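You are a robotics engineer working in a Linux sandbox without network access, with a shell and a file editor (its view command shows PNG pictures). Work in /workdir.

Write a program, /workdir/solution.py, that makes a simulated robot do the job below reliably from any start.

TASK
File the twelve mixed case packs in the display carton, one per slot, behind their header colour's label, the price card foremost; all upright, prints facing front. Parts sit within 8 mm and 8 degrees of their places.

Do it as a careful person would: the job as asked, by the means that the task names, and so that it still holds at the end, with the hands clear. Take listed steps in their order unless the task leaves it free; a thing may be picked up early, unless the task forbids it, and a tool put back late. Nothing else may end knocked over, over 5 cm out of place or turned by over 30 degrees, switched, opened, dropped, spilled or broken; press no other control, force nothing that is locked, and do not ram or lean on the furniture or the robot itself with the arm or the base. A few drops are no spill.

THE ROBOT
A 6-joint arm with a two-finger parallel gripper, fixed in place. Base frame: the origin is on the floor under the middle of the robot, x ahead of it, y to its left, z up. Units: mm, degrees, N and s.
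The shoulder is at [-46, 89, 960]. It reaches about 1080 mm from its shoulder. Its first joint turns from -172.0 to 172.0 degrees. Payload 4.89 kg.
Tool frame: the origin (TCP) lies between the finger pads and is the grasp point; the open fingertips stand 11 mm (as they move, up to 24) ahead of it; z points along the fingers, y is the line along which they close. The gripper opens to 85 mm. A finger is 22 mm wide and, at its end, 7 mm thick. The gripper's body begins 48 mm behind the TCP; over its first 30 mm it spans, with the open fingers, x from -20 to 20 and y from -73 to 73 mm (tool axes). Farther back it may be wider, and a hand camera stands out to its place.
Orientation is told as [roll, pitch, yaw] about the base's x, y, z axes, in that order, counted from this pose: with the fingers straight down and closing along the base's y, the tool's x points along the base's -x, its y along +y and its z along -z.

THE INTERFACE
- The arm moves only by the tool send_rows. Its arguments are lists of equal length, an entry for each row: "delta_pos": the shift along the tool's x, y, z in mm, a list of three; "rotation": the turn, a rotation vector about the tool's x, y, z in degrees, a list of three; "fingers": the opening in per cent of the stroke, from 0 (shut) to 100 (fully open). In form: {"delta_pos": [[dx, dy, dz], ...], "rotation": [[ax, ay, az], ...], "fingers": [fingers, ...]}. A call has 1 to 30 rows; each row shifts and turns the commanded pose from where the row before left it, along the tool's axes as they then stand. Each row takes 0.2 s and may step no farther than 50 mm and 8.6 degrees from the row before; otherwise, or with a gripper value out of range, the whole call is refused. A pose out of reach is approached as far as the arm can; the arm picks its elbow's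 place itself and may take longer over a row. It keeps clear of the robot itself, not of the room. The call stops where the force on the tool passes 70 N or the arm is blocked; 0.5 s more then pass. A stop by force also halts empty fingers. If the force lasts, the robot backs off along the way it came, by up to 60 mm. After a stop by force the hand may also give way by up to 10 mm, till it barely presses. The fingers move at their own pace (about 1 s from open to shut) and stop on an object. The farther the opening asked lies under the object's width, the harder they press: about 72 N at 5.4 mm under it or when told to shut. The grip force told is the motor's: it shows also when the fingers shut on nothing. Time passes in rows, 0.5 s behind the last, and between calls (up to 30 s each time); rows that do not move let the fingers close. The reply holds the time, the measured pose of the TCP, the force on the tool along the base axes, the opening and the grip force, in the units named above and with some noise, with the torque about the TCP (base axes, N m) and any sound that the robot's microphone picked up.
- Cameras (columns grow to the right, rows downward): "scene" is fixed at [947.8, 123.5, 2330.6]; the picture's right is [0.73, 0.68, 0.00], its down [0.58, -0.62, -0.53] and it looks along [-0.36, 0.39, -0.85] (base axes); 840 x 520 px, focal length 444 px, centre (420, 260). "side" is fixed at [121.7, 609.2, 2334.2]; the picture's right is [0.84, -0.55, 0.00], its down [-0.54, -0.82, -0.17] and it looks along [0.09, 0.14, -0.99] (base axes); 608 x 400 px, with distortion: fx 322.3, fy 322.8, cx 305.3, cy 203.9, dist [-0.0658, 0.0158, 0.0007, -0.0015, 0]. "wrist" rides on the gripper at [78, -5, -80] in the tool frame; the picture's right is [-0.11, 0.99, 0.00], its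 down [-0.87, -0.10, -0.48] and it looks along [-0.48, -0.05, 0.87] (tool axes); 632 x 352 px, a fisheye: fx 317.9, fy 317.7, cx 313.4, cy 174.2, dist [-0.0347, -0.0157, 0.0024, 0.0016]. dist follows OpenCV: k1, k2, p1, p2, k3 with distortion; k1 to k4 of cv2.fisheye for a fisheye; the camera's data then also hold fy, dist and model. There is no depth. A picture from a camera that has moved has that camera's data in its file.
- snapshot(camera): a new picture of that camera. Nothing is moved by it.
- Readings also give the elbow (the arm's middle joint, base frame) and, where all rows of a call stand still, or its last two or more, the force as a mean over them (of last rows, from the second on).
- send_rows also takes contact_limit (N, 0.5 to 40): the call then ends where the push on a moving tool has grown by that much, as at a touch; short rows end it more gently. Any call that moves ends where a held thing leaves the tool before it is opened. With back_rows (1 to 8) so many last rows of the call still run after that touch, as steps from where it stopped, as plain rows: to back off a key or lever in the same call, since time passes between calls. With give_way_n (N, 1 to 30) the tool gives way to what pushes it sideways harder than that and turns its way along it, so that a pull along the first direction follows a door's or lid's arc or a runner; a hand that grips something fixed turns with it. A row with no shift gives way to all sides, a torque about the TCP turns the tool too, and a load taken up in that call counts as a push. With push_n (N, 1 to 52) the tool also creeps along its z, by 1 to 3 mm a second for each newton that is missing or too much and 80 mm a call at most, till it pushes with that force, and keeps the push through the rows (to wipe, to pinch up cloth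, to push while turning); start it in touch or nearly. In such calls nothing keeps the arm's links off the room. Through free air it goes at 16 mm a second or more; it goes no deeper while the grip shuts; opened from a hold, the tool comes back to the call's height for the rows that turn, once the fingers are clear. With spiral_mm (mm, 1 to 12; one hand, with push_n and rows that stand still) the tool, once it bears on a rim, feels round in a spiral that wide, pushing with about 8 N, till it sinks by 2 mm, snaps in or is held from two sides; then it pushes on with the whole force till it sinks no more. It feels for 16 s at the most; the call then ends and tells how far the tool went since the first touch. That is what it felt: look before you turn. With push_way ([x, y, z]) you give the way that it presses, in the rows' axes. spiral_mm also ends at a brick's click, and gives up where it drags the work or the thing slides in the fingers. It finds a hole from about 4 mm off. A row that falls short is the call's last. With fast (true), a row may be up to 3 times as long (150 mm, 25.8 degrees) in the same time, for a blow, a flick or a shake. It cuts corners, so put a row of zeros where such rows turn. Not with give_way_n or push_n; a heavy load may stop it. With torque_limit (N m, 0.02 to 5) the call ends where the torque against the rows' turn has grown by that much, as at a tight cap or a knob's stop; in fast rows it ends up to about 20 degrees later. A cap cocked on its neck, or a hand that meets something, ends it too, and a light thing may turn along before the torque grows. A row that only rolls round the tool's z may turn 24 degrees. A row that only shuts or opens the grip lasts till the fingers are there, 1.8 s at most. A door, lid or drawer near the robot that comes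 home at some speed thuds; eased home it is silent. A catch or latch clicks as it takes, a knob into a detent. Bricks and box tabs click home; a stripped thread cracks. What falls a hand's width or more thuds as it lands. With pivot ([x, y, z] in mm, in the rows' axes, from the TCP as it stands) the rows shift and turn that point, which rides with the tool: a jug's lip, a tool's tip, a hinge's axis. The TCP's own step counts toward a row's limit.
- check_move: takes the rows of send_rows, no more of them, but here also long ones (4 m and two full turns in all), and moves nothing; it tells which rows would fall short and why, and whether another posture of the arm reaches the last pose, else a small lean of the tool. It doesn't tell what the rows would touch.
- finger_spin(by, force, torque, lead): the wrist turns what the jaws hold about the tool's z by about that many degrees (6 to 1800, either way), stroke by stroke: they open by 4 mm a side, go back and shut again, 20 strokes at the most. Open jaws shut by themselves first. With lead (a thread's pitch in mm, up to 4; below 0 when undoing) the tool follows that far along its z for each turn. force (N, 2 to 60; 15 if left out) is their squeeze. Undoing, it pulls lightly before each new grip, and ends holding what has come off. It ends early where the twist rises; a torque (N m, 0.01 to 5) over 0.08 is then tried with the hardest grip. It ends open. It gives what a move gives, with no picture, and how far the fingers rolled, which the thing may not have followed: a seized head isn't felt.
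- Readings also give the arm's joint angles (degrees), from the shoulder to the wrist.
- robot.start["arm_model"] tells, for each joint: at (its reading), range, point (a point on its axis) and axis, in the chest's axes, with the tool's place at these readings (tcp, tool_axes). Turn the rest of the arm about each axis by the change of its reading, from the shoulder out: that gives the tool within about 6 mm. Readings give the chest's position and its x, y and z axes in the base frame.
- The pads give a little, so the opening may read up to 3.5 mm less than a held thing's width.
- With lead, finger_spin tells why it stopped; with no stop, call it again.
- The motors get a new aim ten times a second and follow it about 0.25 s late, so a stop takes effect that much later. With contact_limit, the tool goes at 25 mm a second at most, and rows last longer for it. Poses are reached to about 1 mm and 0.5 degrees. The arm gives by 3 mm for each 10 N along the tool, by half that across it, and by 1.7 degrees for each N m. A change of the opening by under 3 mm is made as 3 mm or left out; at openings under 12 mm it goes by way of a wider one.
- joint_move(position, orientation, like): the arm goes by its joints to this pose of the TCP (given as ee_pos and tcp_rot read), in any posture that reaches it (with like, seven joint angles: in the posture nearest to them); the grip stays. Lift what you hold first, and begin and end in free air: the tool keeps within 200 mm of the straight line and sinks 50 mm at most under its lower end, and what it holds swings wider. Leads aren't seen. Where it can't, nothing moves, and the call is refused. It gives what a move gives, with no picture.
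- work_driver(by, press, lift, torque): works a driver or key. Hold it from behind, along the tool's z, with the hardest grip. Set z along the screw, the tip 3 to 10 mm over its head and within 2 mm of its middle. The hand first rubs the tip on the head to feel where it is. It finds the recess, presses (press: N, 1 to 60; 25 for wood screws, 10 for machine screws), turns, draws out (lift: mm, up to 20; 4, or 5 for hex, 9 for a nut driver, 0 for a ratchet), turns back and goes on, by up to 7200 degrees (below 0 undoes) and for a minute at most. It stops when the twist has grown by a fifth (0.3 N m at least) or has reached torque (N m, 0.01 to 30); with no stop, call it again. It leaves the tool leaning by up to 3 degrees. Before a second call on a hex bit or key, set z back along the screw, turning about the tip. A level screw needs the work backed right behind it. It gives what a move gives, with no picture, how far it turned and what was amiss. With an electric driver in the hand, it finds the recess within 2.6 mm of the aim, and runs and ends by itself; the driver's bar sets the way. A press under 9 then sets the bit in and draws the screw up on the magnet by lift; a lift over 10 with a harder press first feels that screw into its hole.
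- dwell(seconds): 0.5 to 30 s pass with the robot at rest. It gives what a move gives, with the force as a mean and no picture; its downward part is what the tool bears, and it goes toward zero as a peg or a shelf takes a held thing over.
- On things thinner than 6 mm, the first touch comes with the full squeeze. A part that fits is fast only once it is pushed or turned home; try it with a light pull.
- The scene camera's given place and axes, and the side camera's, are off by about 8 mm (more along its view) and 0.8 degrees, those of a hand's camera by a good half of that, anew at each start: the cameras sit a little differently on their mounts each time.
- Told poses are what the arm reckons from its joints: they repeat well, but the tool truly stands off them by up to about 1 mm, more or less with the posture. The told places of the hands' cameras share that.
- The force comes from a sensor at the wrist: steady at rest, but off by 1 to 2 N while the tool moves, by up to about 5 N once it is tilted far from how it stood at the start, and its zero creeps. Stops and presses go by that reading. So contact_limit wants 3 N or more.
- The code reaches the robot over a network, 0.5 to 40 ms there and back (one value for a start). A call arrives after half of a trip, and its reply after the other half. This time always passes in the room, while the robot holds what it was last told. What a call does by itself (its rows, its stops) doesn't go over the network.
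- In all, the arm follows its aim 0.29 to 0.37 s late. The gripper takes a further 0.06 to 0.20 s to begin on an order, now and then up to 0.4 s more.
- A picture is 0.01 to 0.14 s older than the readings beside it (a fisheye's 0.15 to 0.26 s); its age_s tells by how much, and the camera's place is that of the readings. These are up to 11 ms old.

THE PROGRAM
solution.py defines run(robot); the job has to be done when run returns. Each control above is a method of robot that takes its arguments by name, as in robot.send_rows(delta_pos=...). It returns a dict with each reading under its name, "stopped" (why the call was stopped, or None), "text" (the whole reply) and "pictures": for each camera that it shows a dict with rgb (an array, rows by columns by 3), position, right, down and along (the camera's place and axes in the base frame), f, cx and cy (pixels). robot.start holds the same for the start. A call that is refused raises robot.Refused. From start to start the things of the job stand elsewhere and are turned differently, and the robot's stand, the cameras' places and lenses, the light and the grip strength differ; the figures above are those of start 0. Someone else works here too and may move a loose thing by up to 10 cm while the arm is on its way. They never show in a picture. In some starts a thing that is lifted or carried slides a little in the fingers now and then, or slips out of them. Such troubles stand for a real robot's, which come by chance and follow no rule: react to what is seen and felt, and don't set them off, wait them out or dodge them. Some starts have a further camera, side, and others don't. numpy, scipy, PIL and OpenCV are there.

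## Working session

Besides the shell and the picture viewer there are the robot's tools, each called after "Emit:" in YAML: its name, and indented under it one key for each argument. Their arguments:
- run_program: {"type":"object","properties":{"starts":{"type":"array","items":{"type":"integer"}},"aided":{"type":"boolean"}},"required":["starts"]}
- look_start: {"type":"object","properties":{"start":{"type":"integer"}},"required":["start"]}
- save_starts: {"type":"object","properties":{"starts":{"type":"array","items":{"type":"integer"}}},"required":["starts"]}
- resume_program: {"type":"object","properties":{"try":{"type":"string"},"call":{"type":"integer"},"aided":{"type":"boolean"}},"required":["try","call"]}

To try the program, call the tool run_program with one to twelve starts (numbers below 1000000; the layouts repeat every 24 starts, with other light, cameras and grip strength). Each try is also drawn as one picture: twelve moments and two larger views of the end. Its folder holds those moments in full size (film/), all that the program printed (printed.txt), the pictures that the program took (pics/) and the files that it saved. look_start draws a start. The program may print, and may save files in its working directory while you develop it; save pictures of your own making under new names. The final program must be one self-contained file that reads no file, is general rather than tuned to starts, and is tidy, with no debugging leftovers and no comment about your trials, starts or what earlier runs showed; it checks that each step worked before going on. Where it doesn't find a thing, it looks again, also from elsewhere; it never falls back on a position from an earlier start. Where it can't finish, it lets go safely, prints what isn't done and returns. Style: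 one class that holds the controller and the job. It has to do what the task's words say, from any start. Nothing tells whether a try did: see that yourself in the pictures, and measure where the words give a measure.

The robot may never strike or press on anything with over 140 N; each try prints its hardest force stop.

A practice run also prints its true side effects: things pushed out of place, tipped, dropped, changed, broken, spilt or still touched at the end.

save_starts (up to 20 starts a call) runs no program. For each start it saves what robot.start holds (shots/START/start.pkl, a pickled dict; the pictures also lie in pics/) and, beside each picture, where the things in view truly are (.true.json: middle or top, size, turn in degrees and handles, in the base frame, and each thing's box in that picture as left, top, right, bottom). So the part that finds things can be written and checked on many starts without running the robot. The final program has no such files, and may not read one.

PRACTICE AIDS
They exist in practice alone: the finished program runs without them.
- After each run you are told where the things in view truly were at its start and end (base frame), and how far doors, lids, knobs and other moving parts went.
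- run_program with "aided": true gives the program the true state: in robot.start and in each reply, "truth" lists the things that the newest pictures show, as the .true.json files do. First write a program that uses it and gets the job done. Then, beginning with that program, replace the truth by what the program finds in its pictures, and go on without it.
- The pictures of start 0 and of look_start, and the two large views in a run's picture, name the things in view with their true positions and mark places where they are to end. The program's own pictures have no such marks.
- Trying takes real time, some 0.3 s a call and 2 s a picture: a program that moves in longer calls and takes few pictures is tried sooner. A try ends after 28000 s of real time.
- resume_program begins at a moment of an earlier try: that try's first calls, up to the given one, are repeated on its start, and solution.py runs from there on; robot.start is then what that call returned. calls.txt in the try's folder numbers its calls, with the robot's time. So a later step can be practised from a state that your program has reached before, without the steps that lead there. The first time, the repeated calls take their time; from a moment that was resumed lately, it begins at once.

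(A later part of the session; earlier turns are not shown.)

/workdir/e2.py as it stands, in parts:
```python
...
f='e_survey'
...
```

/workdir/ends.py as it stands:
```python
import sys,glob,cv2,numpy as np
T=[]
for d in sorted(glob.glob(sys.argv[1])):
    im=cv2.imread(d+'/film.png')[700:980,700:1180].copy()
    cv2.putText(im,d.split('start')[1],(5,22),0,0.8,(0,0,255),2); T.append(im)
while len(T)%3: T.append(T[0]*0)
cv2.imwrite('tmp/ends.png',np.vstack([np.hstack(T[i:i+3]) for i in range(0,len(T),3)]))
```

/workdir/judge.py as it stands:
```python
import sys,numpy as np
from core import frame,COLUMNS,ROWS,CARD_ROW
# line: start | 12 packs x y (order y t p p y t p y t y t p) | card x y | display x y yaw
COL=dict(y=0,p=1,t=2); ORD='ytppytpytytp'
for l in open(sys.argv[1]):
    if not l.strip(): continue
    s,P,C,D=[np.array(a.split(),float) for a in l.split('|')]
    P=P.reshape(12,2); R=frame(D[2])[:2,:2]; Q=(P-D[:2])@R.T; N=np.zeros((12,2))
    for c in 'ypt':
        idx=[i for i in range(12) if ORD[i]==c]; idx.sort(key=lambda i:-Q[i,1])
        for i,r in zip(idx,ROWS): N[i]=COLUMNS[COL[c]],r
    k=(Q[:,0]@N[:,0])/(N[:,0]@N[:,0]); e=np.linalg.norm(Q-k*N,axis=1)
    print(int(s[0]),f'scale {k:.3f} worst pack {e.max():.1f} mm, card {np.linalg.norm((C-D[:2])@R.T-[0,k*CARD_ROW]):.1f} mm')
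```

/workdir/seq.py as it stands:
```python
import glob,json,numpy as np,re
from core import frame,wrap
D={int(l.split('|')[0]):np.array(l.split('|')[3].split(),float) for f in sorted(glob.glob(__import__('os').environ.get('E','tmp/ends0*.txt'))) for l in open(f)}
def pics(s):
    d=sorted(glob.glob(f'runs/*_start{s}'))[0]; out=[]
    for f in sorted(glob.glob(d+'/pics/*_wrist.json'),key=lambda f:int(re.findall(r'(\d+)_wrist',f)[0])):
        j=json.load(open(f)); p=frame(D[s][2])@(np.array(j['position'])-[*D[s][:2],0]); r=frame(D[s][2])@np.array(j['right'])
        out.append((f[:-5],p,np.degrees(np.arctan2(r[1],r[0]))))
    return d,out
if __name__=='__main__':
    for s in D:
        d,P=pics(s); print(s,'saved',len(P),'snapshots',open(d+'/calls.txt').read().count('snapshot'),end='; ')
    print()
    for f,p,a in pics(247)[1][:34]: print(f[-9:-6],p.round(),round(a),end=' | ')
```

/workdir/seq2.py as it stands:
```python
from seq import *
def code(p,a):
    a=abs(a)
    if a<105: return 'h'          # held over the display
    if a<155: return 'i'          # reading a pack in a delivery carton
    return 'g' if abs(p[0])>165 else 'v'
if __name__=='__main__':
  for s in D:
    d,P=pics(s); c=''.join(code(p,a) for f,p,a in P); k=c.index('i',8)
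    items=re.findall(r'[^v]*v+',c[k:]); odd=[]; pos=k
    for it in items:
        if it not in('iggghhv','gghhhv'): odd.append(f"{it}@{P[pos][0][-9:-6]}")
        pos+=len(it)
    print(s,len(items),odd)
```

Emit:
run_program:
  starts: [700008,700034,700060,700086,700112,700138,700164,700190,700216,700242,700268,700294]

```text
start 700008: the program ran to its end; ended at 1287 s after 687 calls; force stops 0; side effects: none; picture: runs/046_start700008/film.png
truly, at the start (base frame, mm): yellow-topped case pack middle [170.0, 790.0, 874.0], turned 63.0 degrees; teal-topped case pack middle [205.0, 772.0, 874.0], turned 63.0 degrees; pink-topped case pack middle [231.0, 759.0, 874.0], turned 63.0 degrees; pink-topped case pack middle [266.0, 742.0, 874.0], turned 63.0 degrees; yellow-topped case pack middle [321.0, 714.0, 874.0], turned 63.0 degrees; teal-topped case pack middle [296.0, 726.0, 874.0], turned 63.0 degrees; pink-topped case pack middle [715.0, 286.0, 874.0], turned -125.0 degrees; yellow-topped case pack middle [771.0, 247.0, 874.0], turned -125.0 degrees; teal-topped case pack middle [660.0, 325.0, 874.0], turned -125.0 degrees; yellow-topped case pack middle [632.0, 344.0, 874.0], turned -125.0 degrees; teal-topped case pack middle [744.0, 266.0, 874.0], turned -125.0 degrees; pink-topped case pack middle [688.0, 305.0, 874.0], turned -125.0 degrees; price card middle [651.0, 229.0, 802.0], turned -35.0 degrees; display carton middle [468.0, 514.0, 780.0], turned -36.0 degrees
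truly, at the end (base frame, mm): yellow-topped case pack middle [377.0, 573.0, 874.0], turned -36.0 degrees; teal-topped case pack middle [553.0, 449.0, 874.0], turned -36.0 degrees; pink-topped case pack middle [448.0, 486.0, 874.0], turned -36.0 degrees; pink-topped case pack middle [463.0, 504.0, 874.0], turned -36.0 degrees; yellow-topped case pack middle [397.0, 600.0, 874.0], turned -36.0 degrees; teal-topped case pack middle [573.0, 474.0, 874.0], turned -36.0 degrees; pink-topped case pack middle [478.0, 531.0, 874.0], turned -36.0 degrees; yellow-topped case pack middle [358.0, 547.0, 874.0], turned -36.0 degrees; teal-topped case pack middle [585.0, 492.0, 874.0], turned -36.0 degrees; yellow-topped case pack middle [415.0, 626.0, 874.0], turned -36.0 degrees; teal-topped case pack middle [535.0, 417.0, 874.0], turned -36.0 degrees; pink-topped case pack middle [503.0, 561.0, 874.0], turned -36.0 degrees; price card middle [430.0, 461.0, 802.0], turned -35.0 degrees; display carton middle [468.0, 514.0, 780.0], turned -36.0 degrees
Everything is filed.

start 700034: the program ran to its end; ended at 1327 s after 700 calls; force stops 0; side effects: none; picture: runs/046_start700034/film.png
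truly, at the start (base frame, mm): yellow-topped case pack middle [234.0, 757.0, 866.0], turned 55.0 degrees; teal-topped case pack middle [260.0, 739.0, 866.0], turned 55.0 degrees; pink-topped case pack middle [339.0, 683.0, 866.0], turned 55.0 degrees; pink-topped case pack middle [700.0, 317.0, 866.0], turned -138.0 degrees; yellow-topped case pack middle [787.0, 223.0, 866.0], turned -138.0 degrees; teal-topped case pack middle [312.0, 702.0, 866.0], turned 55.0 degrees; pink-topped case pack middle [721.0, 294.0, 866.0], turned -138.0 degrees; yellow-topped case pack middle [365.0, 665.0, 866.0], turned 55.0 degrees; teal-topped case pack middle [678.0, 341.0, 866.0], turned -138.0 degrees; yellow-topped case pack middle [765.0, 247.0, 866.0], turned -138.0 degrees; teal-topped case pack middle [286.0, 720.0, 866.0], turned 55.0 degrees; pink-topped case pack middle [743.0, 270.0, 866.0], turned -138.0 degrees; price card middle [672.0, 231.0, 797.0], turned -48.0 degrees; delivery carton middle [292.0, 695.0, 777.0], turned -35.0 degrees; display carton middle [517.0, 491.0, 777.0], turned -48.0 degrees; bare phone case middle [516.0, 801.0, 756.0], turned -35.0 degrees
truly, at the end (base frame, mm): yellow-topped case pack middle [462.0, 583.0, 866.0], turned -48.0 degrees; teal-topped case pack middle [559.0, 395.0, 866.0], turned -48.0 degrees; pink-topped case pack middle [484.0, 465.0, 865.0], turned -48.0 degrees; pink-topped case pack middle [557.0, 530.0, 866.0], turned -48.0 degrees; yellow-topped case pack middle [416.0, 542.0, 866.0], turned -48.0 degrees; teal-topped case pack middle [605.0, 437.0, 865.0], turned -48.0 degrees; pink-topped case pack middle [536.0, 512.0, 865.0], turned -48.0 degrees; yellow-topped case pack middle [488.0, 608.0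, 866.0], turned -48.0 degrees; teal-topped case pack middle [626.0, 455.0, 866.0], turned -48.0 degrees; yellow-topped case pack middle [438.0, 562.0, 865.0], turned -48.0 degrees; teal-topped case pack middle [583.0, 416.0, 865.0], turned -48.0 degrees; pink-topped case pack middle [511.0, 489.0, 866.0], turned -48.0 degrees; price card middle [471.0, 451.0, 797.0], turned -48.0 degrees; display carton middle [516.0, 493.0, 777.0], turned -48.0 degrees; delivery carton middle [291.0, 696.0, 777.0], turned -35.0 degrees
Everything is filed.

start 700060: the program ran to its end; ended at 1045 s after 562 calls; force stops 0; side effects: none; picture: runs/046_start700060/film.png
truly, at the start (base frame, mm): yellow-topped case pack middle [497.0, 770.0, 868.0], turned 39.0 degrees; teal-topped case pack middle [514.0, 748.0, 868.0], turned 39.0 degrees; pink-topped case pack middle [539.0, 717.0, 868.0], turned 39.0 degrees; pink-topped case pack middle [556.0, 695.0, 868.0], turned 39.0 degrees; yellow-topped case pack middle [578.0, 669.0, 868.0], turned 39.0 degrees; teal-topped case pack middle [599.0, 642.0, 868.0], turned 39.0 degrees; pink-topped case pack middle [826.0, 286.0, 868.0], turned -140.0 degrees; yellow-topped case pack middle [852.0, 255.0, 868.0], turned -140.0 degrees; teal-topped case pack middle [870.0, 234.0, 868.0], turned -140.0 degrees; yellow-topped case pack middle [917.0, 178.0, 868.0], turned 40.0 degrees; teal-topped case pack middle [935.0, 156.0, 868.0], turned -140.0 degrees; pink-topped case pack middle [896.0, 203.0, 868.0], turned 40.0 degrees; price card middle [818.0, 165.0, 795.0], turned -50.0 degrees
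truly, at the end (base frame, mm): yellow-topped case pack middle [625.0, 527.0, 868.0], turned -51.0 degrees; teal-topped case pack middle [762.0, 357.0, 868.0], turned -51.0 degrees; pink-topped case pack middle [665.0, 418.0, 868.0], turned -51.0 degrees; pink-topped case pack middle [690.0, 440.0, 868.0], turned -51.0 degrees; yellow-topped case pack middle [647.0, 543.0, 868.0], turned -51.0 degrees; teal-topped case pack middle [786.0, 377.0, 868.0], turned -51.0 degrees; pink-topped case pack middle [739.0, 478.0, 868.0], turned -51.0 degrees; yellow-topped case pack middle [676.0, 567.0, 868.0], turned -51.0 degrees; teal-topped case pack middle [810.0, 398.0, 868.0], turned -51.0 degrees; yellow-topped case pack middle [598.0, 506.0, 868.0], turned -51.0 degrees; teal-topped case pack middle [733.0, 334.0, 868.0], turned -51.0 degrees; pink-topped case pack middle [719.0, 463.0, 868.0], turned -51.0 degrees; price card middle [645.0, 404.0, 795.0], turned -51.0 degrees; display carton middle [697.0, 446.0, 774.0], turned -51.0 degrees; delivery carton middle [869.0, 207.0, 774.0], turned -50.0 degrees
Everything is filed.

start 700086: the program ran to its end; ended at 1085 s after 594 calls; force stops 0; side effects: none; picture: runs/046_start700086/film.png
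truly, at the start (base frame, mm): yellow-topped case pack middle [363.0, 781.0, 870.0], turned 45.0 degrees; teal-topped case pack middle [339.0, 805.0, 870.0], turned 45.0 degrees; pink-topped case pack middle [411.0, 734.0, 870.0], turned 45.0 degrees; pink-topped case pack middle [387.0, 757.0, 870.0], turned 45.0 degrees; yellow-topped case pack middle [822.0, 411.0, 870.0], turned -130.0 degrees; teal-topped case pack middle [315.0, 829.0, 870.0], turned 45.0 degrees; pink-topped case pack middle [873.0, 368.0, 870.0], turned -130.0 degrees; yellow-topped case pack middle [795.0, 434.0, 870.0], turned -130.0 degrees; teal-topped case pack middle [847.0, 390.0, 870.0], turned -130.0 degrees; yellow-topped case pack middle [290.0, 853.0, 870.0], turned 45.0 degrees; teal-topped case pack middle [769.0, 455.0, 870.0], turned -130.0 degrees; pink-topped case pack middle [898.0, 346.0, 870.0], turned -130.0 degrees; price card middle [777.0, 339.0, 798.0], turned -40.0 degrees; delivery carton middle [340.0, 778.0, 776.0], turned -45.0 degrees; display carton middle [569.0, 568.0, 776.0], turned -48.0 degrees
truly, at the end (base frame, mm): yellow-topped case pack middle [492.0, 644.0, 870.0], turned -48.0 degrees; teal-topped case pack middle [639.0, 484.0, 870.0], turned -48.0 degrees; pink-topped case pack middle [607.0, 603.0, 870.0], turned -48.0 degrees; pink-topped case pack middle [588.0, 585.0, 870.0], turned -48.0 degrees; yellow-topped case pack middle [510.0, 663.0, 870.0], turned -48.0 degrees; teal-topped case pack middle [616.0, 462.0, 870.0], turned -48.0 degrees; pink-topped case pack middle [560.0, 561.0, 870.0], turned -48.0 degrees; yellow-topped case pack middle [539.0, 688.0, 870.0], turned -48.0 degrees; teal-topped case pack middle [657.0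, 503.0, 870.0], turned -48.0 degrees; yellow-topped case pack middle [464.0, 620.0, 870.0], turned -48.0 degrees; teal-topped case pack middle [685.0, 527.0, 870.0], turned -48.0 degrees; pink-topped case pack middle [542.0, 543.0, 870.0], turned -48.0 degrees; price card middle [520.0, 523.0, 798.0], turned -48.0 degrees; display carton middle [569.0, 568.0, 776.0], turned -48.0 degrees
Everything is filed.

start 700112: the program ran to its end; ended at 1115 s after 584 calls; force stops 0; side effects: none; picture: runs/046_start700112/film.png
truly, at the start (base frame, mm): yellow-topped case pack middle [263.0, 780.0, 879.0], turned 54.0 degrees; teal-topped case pack middle [317.0, 740.0, 879.0], turned 54.0 degrees; pink-topped case pack middle [816.0, 392.0, 879.0], turned -142.0 degrees; pink-topped case pack middle [879.0, 312.0, 879.0], turned -142.0 degrees; yellow-topped case pack middle [345.0, 720.0, 879.0], turned 54.0 degrees; teal-topped case pack middle [774.0, 445.0, 879.0], turned -142.0 degrees; pink-topped case pack middle [836.0, 366.0, 879.0], turned -142.0 degrees; yellow-topped case pack middle [372.0, 701.0, 879.0], turned 54.0 degrees; teal-topped case pack middle [235.0, 800.0, 879.0], turned 54.0 degrees; yellow-topped case pack middle [795.0, 419.0, 879.0], turned -142.0 degrees; teal-topped case pack middle [290.0, 760.0, 879.0], turned 54.0 degrees; pink-topped case pack middle [857.0, 339.0, 879.0], turned -142.0 degrees; price card middle [759.0, 330.0, 808.0], turned -52.0 degrees; delivery carton middle [296.0, 734.0, 786.0], turned -36.0 degrees; display carton middle [545.0, 558.0, 786.0], turned -39.0 degrees
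truly, at the end (base frame, mm): yellow-topped case pack middle [438.0, 597.0, 880.0], turned -39.0 degrees; teal-topped case pack middle [643.0, 506.0, 880.0], turned -39.0 degrees; pink-topped case pack middle [577.0, 599.0, 879.0], turned -39.0 degrees; pink-topped case pack middle [523.0, 529.0, 879.0], turned -39.0 degrees; yellow-topped case pack middle [458.0, 621.0, 880.0], turned -39.0 degrees; teal-topped case pack middle [665.0, 533.0, 880.0], turned -39.0 degrees; pink-topped case pack middle [559.0, 577.0, 880.0], turned -40.0 degrees; yellow-topped case pack middle [475.0, 641.0, 879.0], turned -39.0 degrees; teal-topped case pack middle [606.0, 462.0, 879.0], turned -39.0 degrees; yellow-topped case pack middle [497.0, 668.0, 880.0], turned -39.0 degrees; teal-topped case pack middle [626.0, 485.0, 880.0], turned -39.0 degrees; pink-topped case pack middle [543.0, 554.0, 879.0], turned -39.0 degrees; price card middle [504.0, 507.0, 808.0], turned -39.0 degrees; display carton middle [545.0, 558.0, 786.0], turned -39.0 degrees
Everything is filed.

start 700138: the program ran to its end; ended at 1053 s after 575 calls; force stops 0; side effects: none; picture: runs/046_start700138/film.png
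truly, at the start (base frame, mm): yellow-topped case pack middle [397.0, 681.0, 883.0], turned 39.0 degrees; teal-topped case pack middle [419.0, 653.0, 883.0], turned 39.0 degrees; pink-topped case pack middle [855.0, 69.0, 883.0], turned -140.0 degrees; pink-topped case pack middle [461.0, 602.0, 883.0], turned 39.0 degrees; yellow-topped case pack middle [483.0, 574.0, 883.0], turned 39.0 degrees; teal-topped case pack middle [506.0, 546.0, 883.0], turned 39.0 degrees; pink-topped case pack middle [790.0, 147.0, 883.0], turned 40.0 degrees; yellow-topped case pack middle [809.0, 124.0, 883.0], turned 40.0 degrees; teal-topped case pack middle [442.0, 625.0, 883.0], turned 39.0 degrees; yellow-topped case pack middle [763.0, 179.0, 883.0], turned 40.0 degrees; teal-topped case pack middle [836.0, 92.0, 883.0], turned 40.0 degrees; pink-topped case pack middle [882.0, 36.0, 883.0], turned -140.0 degrees; price card middle [754.0, 51.0, 806.0], turned -50.0 degrees; display carton middle [625.0, 346.0, 783.0], turned -50.0 degrees; delivery carton middle [808.0, 96.0, 783.0], turned -50.0 degrees
truly, at the end (base frame, mm): yellow-topped case pack middle [520.0, 410.0, 883.0], turned -50.0 degrees; teal-topped case pack middle [663.0, 227.0, 883.0], turned -50.0 degrees; pink-topped case pack middle [614.0, 340.0, 883.0], turned -51.0 degrees; pink-topped case pack middle [645.0, 362.0, 883.0], turned -50.0 degrees; yellow-topped case pack middle [543.0, 428.0, 883.0], turned -50.0 degrees; teal-topped case pack middle [720.0, 275.0, 883.0], turned -50.0 degrees; pink-topped case pack middle [667.0, 381.0, 882.0], turned -50.0 degrees; yellow-topped case pack middle [567.0, 447.0, 882.0], turned -50.0 degrees; teal-topped case pack middle [693.0, 254.0, 883.0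], turned -50.0 degrees; yellow-topped case pack middle [595.0, 469.0, 883.0], turned -50.0 degrees; teal-topped case pack middle [745.0, 297.0, 883.0], turned -50.0 degrees; pink-topped case pack middle [589.0, 317.0, 883.0], turned -50.0 degrees; price card middle [571.0, 301.0, 806.0], turned -50.0 degrees; display carton middle [625.0, 346.0, 783.0], turned -50.0 degrees
truly, parts that move: sealer time dial turns from -45 (shut) to 45 (open) degrees: 14.3 at the start, 14.3 to 14.3 on the way, 14.3 at the end
Everything is filed.

start 700164: the program ran to its end; ended at 1135 s after 610 calls; force stops 0; side effects: none; picture: runs/046_start700164/film.png
truly, at the start (base frame, mm): yellow-topped case pack middle [839.0, 302.0, 865.0], turned -123.0 degrees; teal-topped case pack middle [895.0, 266.0, 865.0], turned -122.0 degrees; pink-topped case pack middle [250.0, 717.0, 865.0], turned 53.0 degrees; pink-topped case pack middle [867.0, 284.0, 865.0], turned -123.0 degrees; yellow-topped case pack middle [330.0, 656.0, 865.0], turned 53.0 degrees; teal-topped case pack middle [383.0, 616.0, 865.0], turned 53.0 degrees; pink-topped case pack middle [754.0, 356.0, 865.0], turned -123.0 degrees; yellow-topped case pack middle [280.0, 695.0, 865.0], turned 52.0 degrees; teal-topped case pack middle [805.0, 324.0, 865.0], turned -123.0 degrees; yellow-topped case pack middle [306.0, 675.0, 865.0], turned 52.0 degrees; teal-topped case pack middle [359.0, 634.0, 865.0], turned 52.0 degrees; pink-topped case pack middle [782.0, 338.0, 865.0], turned -123.0 degrees; price card middle [777.0, 244.0, 794.0], turned -33.0 degrees
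truly, at the end (base frame, mm): yellow-topped case pack middle [502.0, 579.0, 865.0], turned -29.0 degrees; teal-topped case pack middle [643.0, 390.0, 865.0], turned -29.0 degrees; pink-topped case pack middle [566.0, 473.0, 865.0], turned -29.0 degrees; pink-topped case pack middle [552.0, 445.0, 865.0], turned -28.0 degrees; yellow-topped case pack middle [485.0, 547.0, 865.0], turned -29.0 degrees; teal-topped case pack middle [671.0, 445.0, 865.0], turned -29.0 degrees; pink-topped case pack middle [595.0, 526.0, 865.0], turned -29.0 degrees; yellow-topped case pack middle [456.0, 494.0, 865.0], turned -28.0 degrees; teal-topped case pack middle [690.0, 476.0, 865.0], turned -29.0 degrees; yellow-topped case pack middle [472.0, 525.0, 865.0], turned -29.0 degrees; teal-topped case pack middle [657.0, 417.0, 865.0], turned -29.0 degrees; pink-topped case pack middle [581.0, 500.0, 865.0], turned -29.0 degrees; price card middle [539.0, 420.0, 794.0], turned -29.0 degrees; display carton middle [569.0, 477.0, 773.0], turned -29.0 degrees; delivery carton middle [812.0, 298.0, 773.0], turned -33.0 degrees
Everything is filed.

start 700190: the program ran to its end; ended at 1169 s after 629 calls; force stops 0; side effects: none; picture: runs/046_start700190/film.png
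truly, at the start (base frame, mm): yellow-topped case pack middle [751.0, 339.0, 864.0], turned -141.0 degrees; teal-topped case pack middle [667.0, 444.0, 864.0], turned -141.0 degrees; pink-topped case pack middle [231.0, 808.0, 864.0], turned 35.0 degrees; pink-topped case pack middle [709.0, 391.0, 864.0], turned -141.0 degrees; yellow-topped case pack middle [730.0, 365.0, 864.0], turned -141.0 degrees; teal-topped case pack middle [290.0, 725.0, 864.0], turned 35.0 degrees; pink-topped case pack middle [251.0, 781.0, 864.0], turned 35.0 degrees; yellow-topped case pack middle [688.0, 418.0, 864.0], turned -141.0 degrees; teal-topped case pack middle [270.0, 753.0, 864.0], turned 35.0 degrees; yellow-topped case pack middle [211.0, 836.0, 864.0], turned 35.0 degrees; teal-topped case pack middle [772.0, 312.0, 864.0], turned -141.0 degrees; pink-topped case pack middle [192.0, 864.0, 864.0], turned 35.0 degrees; price card middle [652.0, 329.0, 792.0], turned -51.0 degrees; delivery carton middle [704.0, 370.0, 771.0], turned -51.0 degrees; display carton middle [463.0, 585.0, 771.0], turned -54.0 degrees
truly, at the end (base frame, mm): yellow-topped case pack middle [366.0, 646.0, 864.0], turned -54.0 degrees; teal-topped case pack middle [575.0, 532.0, 864.0], turned -54.0 degrees; pink-topped case pack middle [454.0, 579.0, 864.0], turned -54.0 degrees; pink-topped case pack middle [510.0, 618.0, 864.0], turned -54.0 degrees; yellow-topped case pack middle [423.0, 690.0, 864.0], turned -54.0 degrees; teal-topped case pack middle [543.0, 509.0, 864.0], turned -54.0 degrees; pink-topped case pack middle [483.0, 601.0, 864.0], turned -54.0 degrees; yellow-topped case pack middle [441.0, 702.0, 864.0], turned -54.0 degrees; teal-topped case pack middle [523.0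, 492.0, 864.0], turned -54.0 degrees; yellow-topped case pack middle [394.0, 668.0, 864.0], turned -54.0 degrees; teal-topped case pack middle [493.0, 472.0, 864.0], turned -54.0 degrees; pink-topped case pack middle [429.0, 559.0, 864.0], turned -54.0 degrees; price card middle [410.0, 547.0, 792.0], turned -54.0 degrees; display carton middle [463.0, 585.0, 771.0], turned -54.0 degrees
Everything is filed.

start 700216: the program ran to its end; ended at 1032 s after 579 calls; force stops 0; side effects: none; picture: runs/046_start700216/film.png
truly, at the start (base frame, mm): yellow-topped case pack middle [288.0, 764.0, 863.0], turned 43.0 degrees; teal-topped case pack middle [353.0, 695.0, 863.0], turned 43.0 degrees; pink-topped case pack middle [335.0, 713.0, 863.0], turned 43.0 degrees; pink-topped case pack middle [823.0, 298.0, 863.0], turned 44.0 degrees; yellow-topped case pack middle [889.0, 230.0, 863.0], turned 44.0 degrees; teal-topped case pack middle [374.0, 672.0, 863.0], turned 43.0 degrees; pink-topped case pack middle [868.0, 252.0, 863.0], turned -136.0 degrees; yellow-topped case pack middle [312.0, 738.0, 863.0], turned -137.0 degrees; teal-topped case pack middle [777.0, 346.0, 863.0], turned -136.0 degrees; yellow-topped case pack middle [397.0, 646.0, 863.0], turned 43.0 degrees; teal-topped case pack middle [799.0, 323.0, 863.0], turned -136.0 degrees; pink-topped case pack middle [847.0, 274.0, 863.0], turned 44.0 degrees; price card middle [778.0, 233.0, 796.0], turned -46.0 degrees; display carton middle [557.0, 467.0, 776.0], turned -57.0 degrees
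truly, at the end (base frame, mm): yellow-topped case pack middle [494.0, 546.0, 863.0], turned -57.0 degrees; teal-topped case pack middle [580.0, 362.0, 863.0], turned -57.0 degrees; pink-topped case pack middle [553.0, 465.0, 863.0], turned -57.0 degrees; pink-topped case pack middle [598.0, 493.0, 863.0], turned -57.0 degrees; yellow-topped case pack middle [474.0, 533.0, 863.0], turned -57.0 degrees; teal-topped case pack middle [603.0, 377.0, 863.0], turned -57.0 degrees; pink-topped case pack middle [525.0, 445.0, 863.0], turned -57.0 degrees; yellow-topped case pack middle [519.0, 561.0, 863.0], turned -57.0 degrees; teal-topped case pack middle [653.0, 409.0, 863.0], turned -57.0 degrees; yellow-topped case pack middle [546.0, 580.0, 863.0], turned -57.0 degrees; teal-topped case pack middle [632.0, 395.0, 863.0], turned -57.0 degrees; pink-topped case pack middle [578.0, 480.0, 863.0], turned -57.0 degrees; price card middle [506.0, 434.0, 796.0], turned -57.0 degrees; display carton middle [557.0, 467.0, 776.0], turned -57.0 degrees; delivery carton middle [332.0, 693.0, 776.0], turned -47.0 degrees
Everything is filed.

start 700242: the program ran to its end; ended at 1000 s after 572 calls; force stops 0; side effects: none; picture: runs/046_start700242/film.png
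truly, at the start (base frame, mm): yellow-topped case pack middle [278.0, 752.0, 859.0], turned 30.0 degrees; teal-topped case pack middle [291.0, 730.0, 859.0], turned 30.0 degrees; pink-topped case pack middle [246.0, 807.0, 859.0], turned 30.0 degrees; pink-topped case pack middle [310.0, 698.0, 859.0], turned 30.0 degrees; yellow-topped case pack middle [259.0, 784.0, 859.0], turned 30.0 degrees; teal-topped case pack middle [230.0, 834.0, 859.0], turned 30.0 degrees; pink-topped case pack middle [677.0, 387.0, 859.0], turned -132.0 degrees; yellow-topped case pack middle [771.0, 304.0, 859.0], turned -132.0 degrees; teal-topped case pack middle [724.0, 345.0, 859.0], turned -132.0 degrees; yellow-topped case pack middle [747.0, 325.0, 859.0], turned -132.0 degrees; teal-topped case pack middle [701.0, 366.0, 859.0], turned -132.0 degrees; pink-topped case pack middle [794.0, 283.0, 859.0], turned -132.0 degrees; price card middle [686.0, 275.0, 792.0], turned -42.0 degrees; display carton middle [503.0, 527.0, 772.0], turned -33.0 degrees; delivery carton middle [254.0, 760.0, 772.0], turned -60.0 degrees
truly, at the end (base frame, mm): yellow-topped case pack middle [433.0, 603.0, 859.0], turned -33.0 degrees; teal-topped case pack middle [586.0, 468.0, 859.0], turned -33.0 degrees; pink-topped case pack middle [499.0, 522.0, 859.0], turned -33.0 degrees; pink-topped case pack middle [513.0, 543.0, 859.0], turned -33.0 degrees; yellow-topped case pack middle [413.0, 573.0, 859.0], turned -33.0 degrees; teal-topped case pack middle [566.0, 439.0, 859.0], turned -33.0 degrees; pink-topped case pack middle [533.0, 572.0, 859.0], turned -33.0 degrees; yellow-topped case pack middle [400.0, 554.0, 859.0], turned -33.0 degrees; teal-topped case pack middle [601.0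, 492.0, 859.0], turned -33.0 degrees; yellow-topped case pack middle [447.0, 626.0, 859.0], turned -33.0 degrees; teal-topped case pack middle [615.0, 517.0, 859.0], turned -33.0 degrees; pink-topped case pack middle [483.0, 497.0, 859.0], turned -33.0 degrees; price card middle [470.0, 474.0, 792.0], turned -33.0 degrees; display carton middle [503.0, 527.0, 772.0], turned -33.0 degrees
Everything is filed.

start 700268: the program ran to its end; ended at 1272 s after 671 calls; force stops 0; side effects: none; picture: runs/046_start700268/film.png
truly, at the start (base frame, mm): yellow-topped case pack middle [311.0, 816.0, 882.0], turned 49.0 degrees; teal-topped case pack middle [339.0, 792.0, 882.0], turned 49.0 degrees; pink-topped case pack middle [366.0, 768.0, 882.0], turned 49.0 degrees; pink-topped case pack middle [394.0, 744.0, 882.0], turned 49.0 degrees; yellow-topped case pack middle [422.0, 720.0, 882.0], turned 49.0 degrees; teal-topped case pack middle [449.0, 697.0, 882.0], turned 49.0 degrees; pink-topped case pack middle [810.0, 330.0, 882.0], turned -132.0 degrees; yellow-topped case pack middle [782.0, 355.0, 882.0], turned -132.0 degrees; teal-topped case pack middle [755.0, 379.0, 882.0], turned -132.0 degrees; yellow-topped case pack middle [868.0, 277.0, 882.0], turned -132.0 degrees; teal-topped case pack middle [837.0, 305.0, 882.0], turned -132.0 degrees; pink-topped case pack middle [895.0, 252.0, 882.0], turned -132.0 degrees; price card middle [765.0, 249.0, 804.0], turned -42.0 degrees
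truly, at the end (base frame, mm): yellow-topped case pack middle [489.0, 588.0, 882.0], turned -42.0 degrees; teal-topped case pack middle [639.0, 407.0, 882.0], turned -42.0 degrees; pink-topped case pack middle [575.0, 508.0, 882.0], turned -42.0 degrees; pink-topped case pack middle [600.0, 536.0, 882.0], turned -42.0 degrees; yellow-topped case pack middle [513.0, 613.0, 882.0], turned -42.0 degrees; teal-topped case pack middle [662.0, 432.0, 882.0], turned -42.0 degrees; pink-topped case pack middle [618.0, 556.0, 882.0], turned -42.0 degrees; yellow-topped case pack middle [535.0, 639.0, 882.0], turned -42.0 degrees; teal-topped case pack middle [705.0, 478.0, 882.0], turned -42.0 degrees; yellow-topped case pack middle [463.0, 559.0, 882.0], turned -42.0 degrees; teal-topped case pack middle [681.0, 452.0, 882.0], turned -42.0 degrees; pink-topped case pack middle [550.0, 480.0, 882.0], turned -42.0 degrees; price card middle [532.0, 460.0, 804.0], turned -42.0 degrees; display carton middle [580.0, 514.0, 781.0], turned -42.0 degrees
Everything is filed.

start 700294: the program ran to its end; ended at 1009 s after 576 calls; force stops 0; side effects: none; picture: runs/046_start700294/film.png
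truly, at the start (base frame, mm): yellow-topped case pack middle [677.0, 348.0, 871.0], turned -116.0 degrees; teal-topped case pack middle [647.0, 363.0, 871.0], turned -116.0 degrees; pink-topped case pack middle [737.0, 320.0, 871.0], turned -116.0 degrees; pink-topped case pack middle [767.0, 305.0, 871.0], turned -116.0 degrees; yellow-topped case pack middle [337.0, 685.0, 871.0], turned 36.0 degrees; teal-topped case pack middle [317.0, 711.0, 871.0], turned 36.0 degrees; pink-topped case pack middle [239.0, 818.0, 871.0], turned 36.0 degrees; yellow-topped case pack middle [708.0, 334.0, 871.0], turned -116.0 degrees; teal-topped case pack middle [797.0, 290.0, 871.0], turned -116.0 degrees; yellow-topped case pack middle [278.0, 764.0, 871.0], turned 36.0 degrees; teal-topped case pack middle [298.0, 738.0, 871.0], turned 36.0 degrees; pink-topped case pack middle [259.0, 791.0, 871.0], turned 36.0 degrees; price card middle [690.0, 251.0, 801.0], turned -26.0 degrees
truly, at the end (base frame, mm): yellow-topped case pack middle [453.0, 652.0, 871.0], turned -47.0 degrees; teal-topped case pack middle [605.0, 501.0, 871.0], turned -47.0 degrees; pink-topped case pack middle [531.0, 579.0, 871.0], turned -47.0 degrees; pink-topped case pack middle [462.0, 513.0, 872.0], turned -47.0 degrees; yellow-topped case pack middle [413.0, 612.0, 871.0], turned -47.0 degrees; teal-topped case pack middle [576.0, 475.0, 871.0], turned -47.0 degrees; pink-topped case pack middle [487.0, 535.0, 871.0], turned -47.0 degrees; yellow-topped case pack middle [434.0, 631.0, 872.0], turned -47.0 degrees; teal-topped case pack middle [532.0, 433.0, 871.0], turned -47.0 degrees; yellow-topped case pack middle [388.0, 587.0, 872.0], turned -47.0 degrees; teal-topped case pack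 middle [556.0, 454.0, 872.0], turned -47.0 degrees; pink-topped case pack middle [505.0, 552.0, 871.0], turned -46.0 degrees; price card middle [442.0, 494.0, 801.0], turned -47.0 degrees; display carton middle [489.0, 539.0, 780.0], turned -47.0 degrees; delivery carton middle [718.0, 309.0, 780.0], turned -26.0 degrees
Everything is filed.
```

```bash
cd /workdir && cat > tmp/ends046.txt <<'EOF'
700008|377 573 553 449 448 486 463 504 397 600 573 474 478 531 358 547 585 492 415 626 535 417 503 561|430 461|468 514 -36
700034|462 583 559 395 484 465 557 530 416 542 605 437 536 512 488 608 626 455 438 562 583 416 511 489|471 451|516 493 -48
700060|625 527 762 357 665 418 690 440 647 543 786 377 739 478 676 567 810 398 598 506 733 334 719 463|645 404|697 446 -51
700086|492 644 639 484 607 603 588 585 510 663 616 462 560 561 539 688 657 503 464 620 685 527 542 543|520 523|569 568 -48
700112|438 597 643 506 577 599 523 529 458 621 665 533 559 577 475 641 606 462 497 668 626 485 543 554|504 507|545 558 -39
700138|520 410 663 227 614 340 645 362 543 428 720 275 667 381 567 447 693 254 595 469 745 297 589 317|571 301|625 346 -50
700164|502 579 643 390 566 473 552 445 485 547 671 445 595 526 456 494 690 476 472 525 657 417 581 500|539 420|569 477 -29
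700190|366 646 575 532 454 579 510 618 423 690 543 509 483 601 441 702 523 492 394 668 493 472 429 559|410 547|463 585 -54
700216|494 546 580 362 553 465 598 493 474 533 603 377 525 445 519 561 653 409 546 580 632 395 578 480|506 434|557 467 -57
700242|433 603 586 468 499 522 513 543 413 573 566 439 533 572 400 554 601 492 447 626 615 517 483 497|470 474|503 527 -33
700268|489 588 639 407 575 508 600 536 513 613 662 432 618 556 535 639 705 478 463 559 681 452 550 480|532 460|580 514 -42
700294|453 652 605 501 531 579 462 513 413 612 576 475 487 535 434 631 532 433 388 587 556 454 505 552|442 494|489 539 -47
EOF
python3 judge.py tmp/ends046.txt; E=tmp/ends046.txt python3 seq2.py; python3 ends.py 'runs/046_*'; cmp solution.py good_v4.py && echo same
```

```text
700008 scale 1.004 worst pack 6.3 mm, card 1.1 mm
700034 scale 0.950 worst pack 6.5 mm, card 1.6 mm
700060 scale 1.006 worst pack 4.2 mm, card 0.5 mm
700086 scale 1.008 worst pack 5.0 mm, card 0.7 mm
700112 scale 0.999 worst pack 4.2 mm, card 0.5 mm
700138 scale 1.065 worst pack 4.5 mm, card 0.2 mm
700164 scale 0.989 worst pack 3.9 mm, card 1.7 mm
700190 scale 1.003 worst pack 5.8 mm, card 1.1 mm
700216 scale 0.931 worst pack 4.1 mm, card 0.7 mm
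700242 scale 0.933 worst pack 4.3 mm, card 1.5 mm
700268 scale 1.079 worst pack 4.4 mm, card 1.1 mm
700294 scale 0.983 worst pack 4.5 mm, card 0.9 mm
700008 13 ['iggiiggghhhhv@610']
700034 13 ['iggghhhhhhv@062', 'iggghhgghhhvv@266', 'hhhhhhvv@352', 'iggghhhhv@698']
700060 13 []
700086 13 ['iggghhhhv@071']
700112 14 ['ihiv@051', 'ggggghgggiggghhv@067']
700138 13 []
700164 13 []
700190 13 ['iggghhhhv@337', 'iggghhhhv@411']
700216 13 []
700242 13 ['iiiiigggiggghhv@036', 'giiihhv@293', 'giiihhv@334', 'giiihhv@377', 'giiihhv@421', 'giiihhv@462', 'giiihhv@504']
700268 13 ['igggghhv@624']
700294 13 ['iggiiggghhv@115', 'ggihhv@265']
same
```

View /workdir/tmp/ends.png

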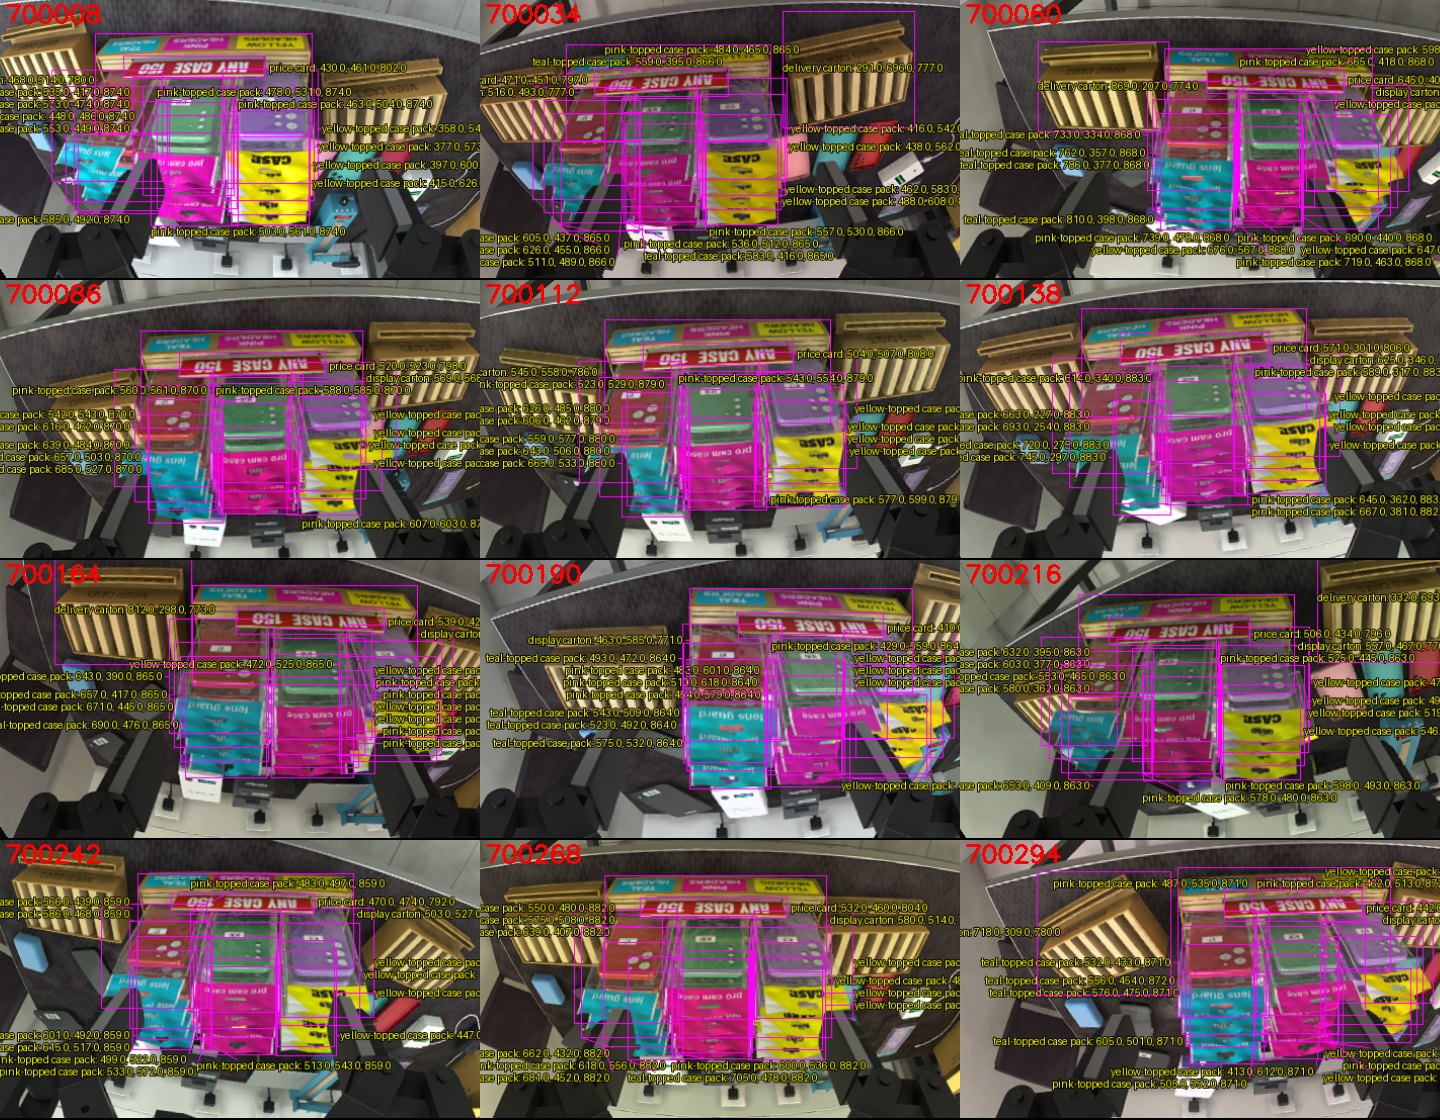

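```bash
cd /workdir && python3 - <<'EOF'
import glob,cv2,numpy as np
rows=[]
for s,lo in((700008,610),(700294,115),(700268,624)):
    d=f'runs/046_start{s}'; N=sorted(int(f.split('/')[-1].split('_')[0]) for f in glob.glob(d+'/pics/*_wrist.png'))[1:]
    L=[l.split() for l in open(d+'/calls.txt')]; S=[int(l[0]) for l in L if l[-1]=='snapshot']; k=N.index(lo)
    print(s,' '.join(f"{b[-1][:4]}{float(b[1])-float(a[1]):.1f}" for a,b in zip(L,L[1:]) if S[k+1]<=int(b[0])<=S[k+4] and b[-1]!='dwell'))
    ims=[]
    for n in N[k+1:k+5]:
        im=cv2.imread(f'{d}/pics/{n:03d}_wrist.png'); cv2.putText(im,f'{s}:{n}',(5,22),0,.8,(0,0,255),2); ims.append(im)
    rows.append(np.hstack(ims))
cv2.imwrite('tmp/m.png',cv2.resize(np.vstack(rows),None,fx=.7,fy=.7,interpolation=cv2.INTER_AREA))
EOF
python3 -m pyflakes solution.py 2>&1 | head -3; grep -n "#" solution.py | grep -v -- "-----"; grep -n "print(" solution.py
```

```text
700008 snap0.1 send1.5 send1.7 send2.5 send1.5 send3.4 send1.5 snap0.0 send1.6 send1.5 send2.6 snap0.0 send1.1 snap0.0
700294 snap0.0 send1.1 send1.7 send2.4 send1.1 send3.2 send1.6 snap0.0 send1.6 send1.4 send2.8 snap0.0 send1.0 snap0.0
700268 snap0.0 send1.4 send1.7 send2.5 send1.5 send1.9 send1.1 send1.0 snap0.1 send1.3 send1.7 send2.5 send1.5 send3.5 send1.7 snap0.0 send1.7 snap0.0
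python3.13: No module named pyflakes
86:def footprint(x, y):
102:    return edge_points(strips + footprint(163.8, 79.6))
111:    return edge_points(strips + footprint(109.3, 73.4))
908:            print("Not done: nothing was filed.")
912:        print(f"Not filed: {', '.join(missing)}." if missing else "Everything is filed.")
923:            print(f"Stopped early: {error}.")
```

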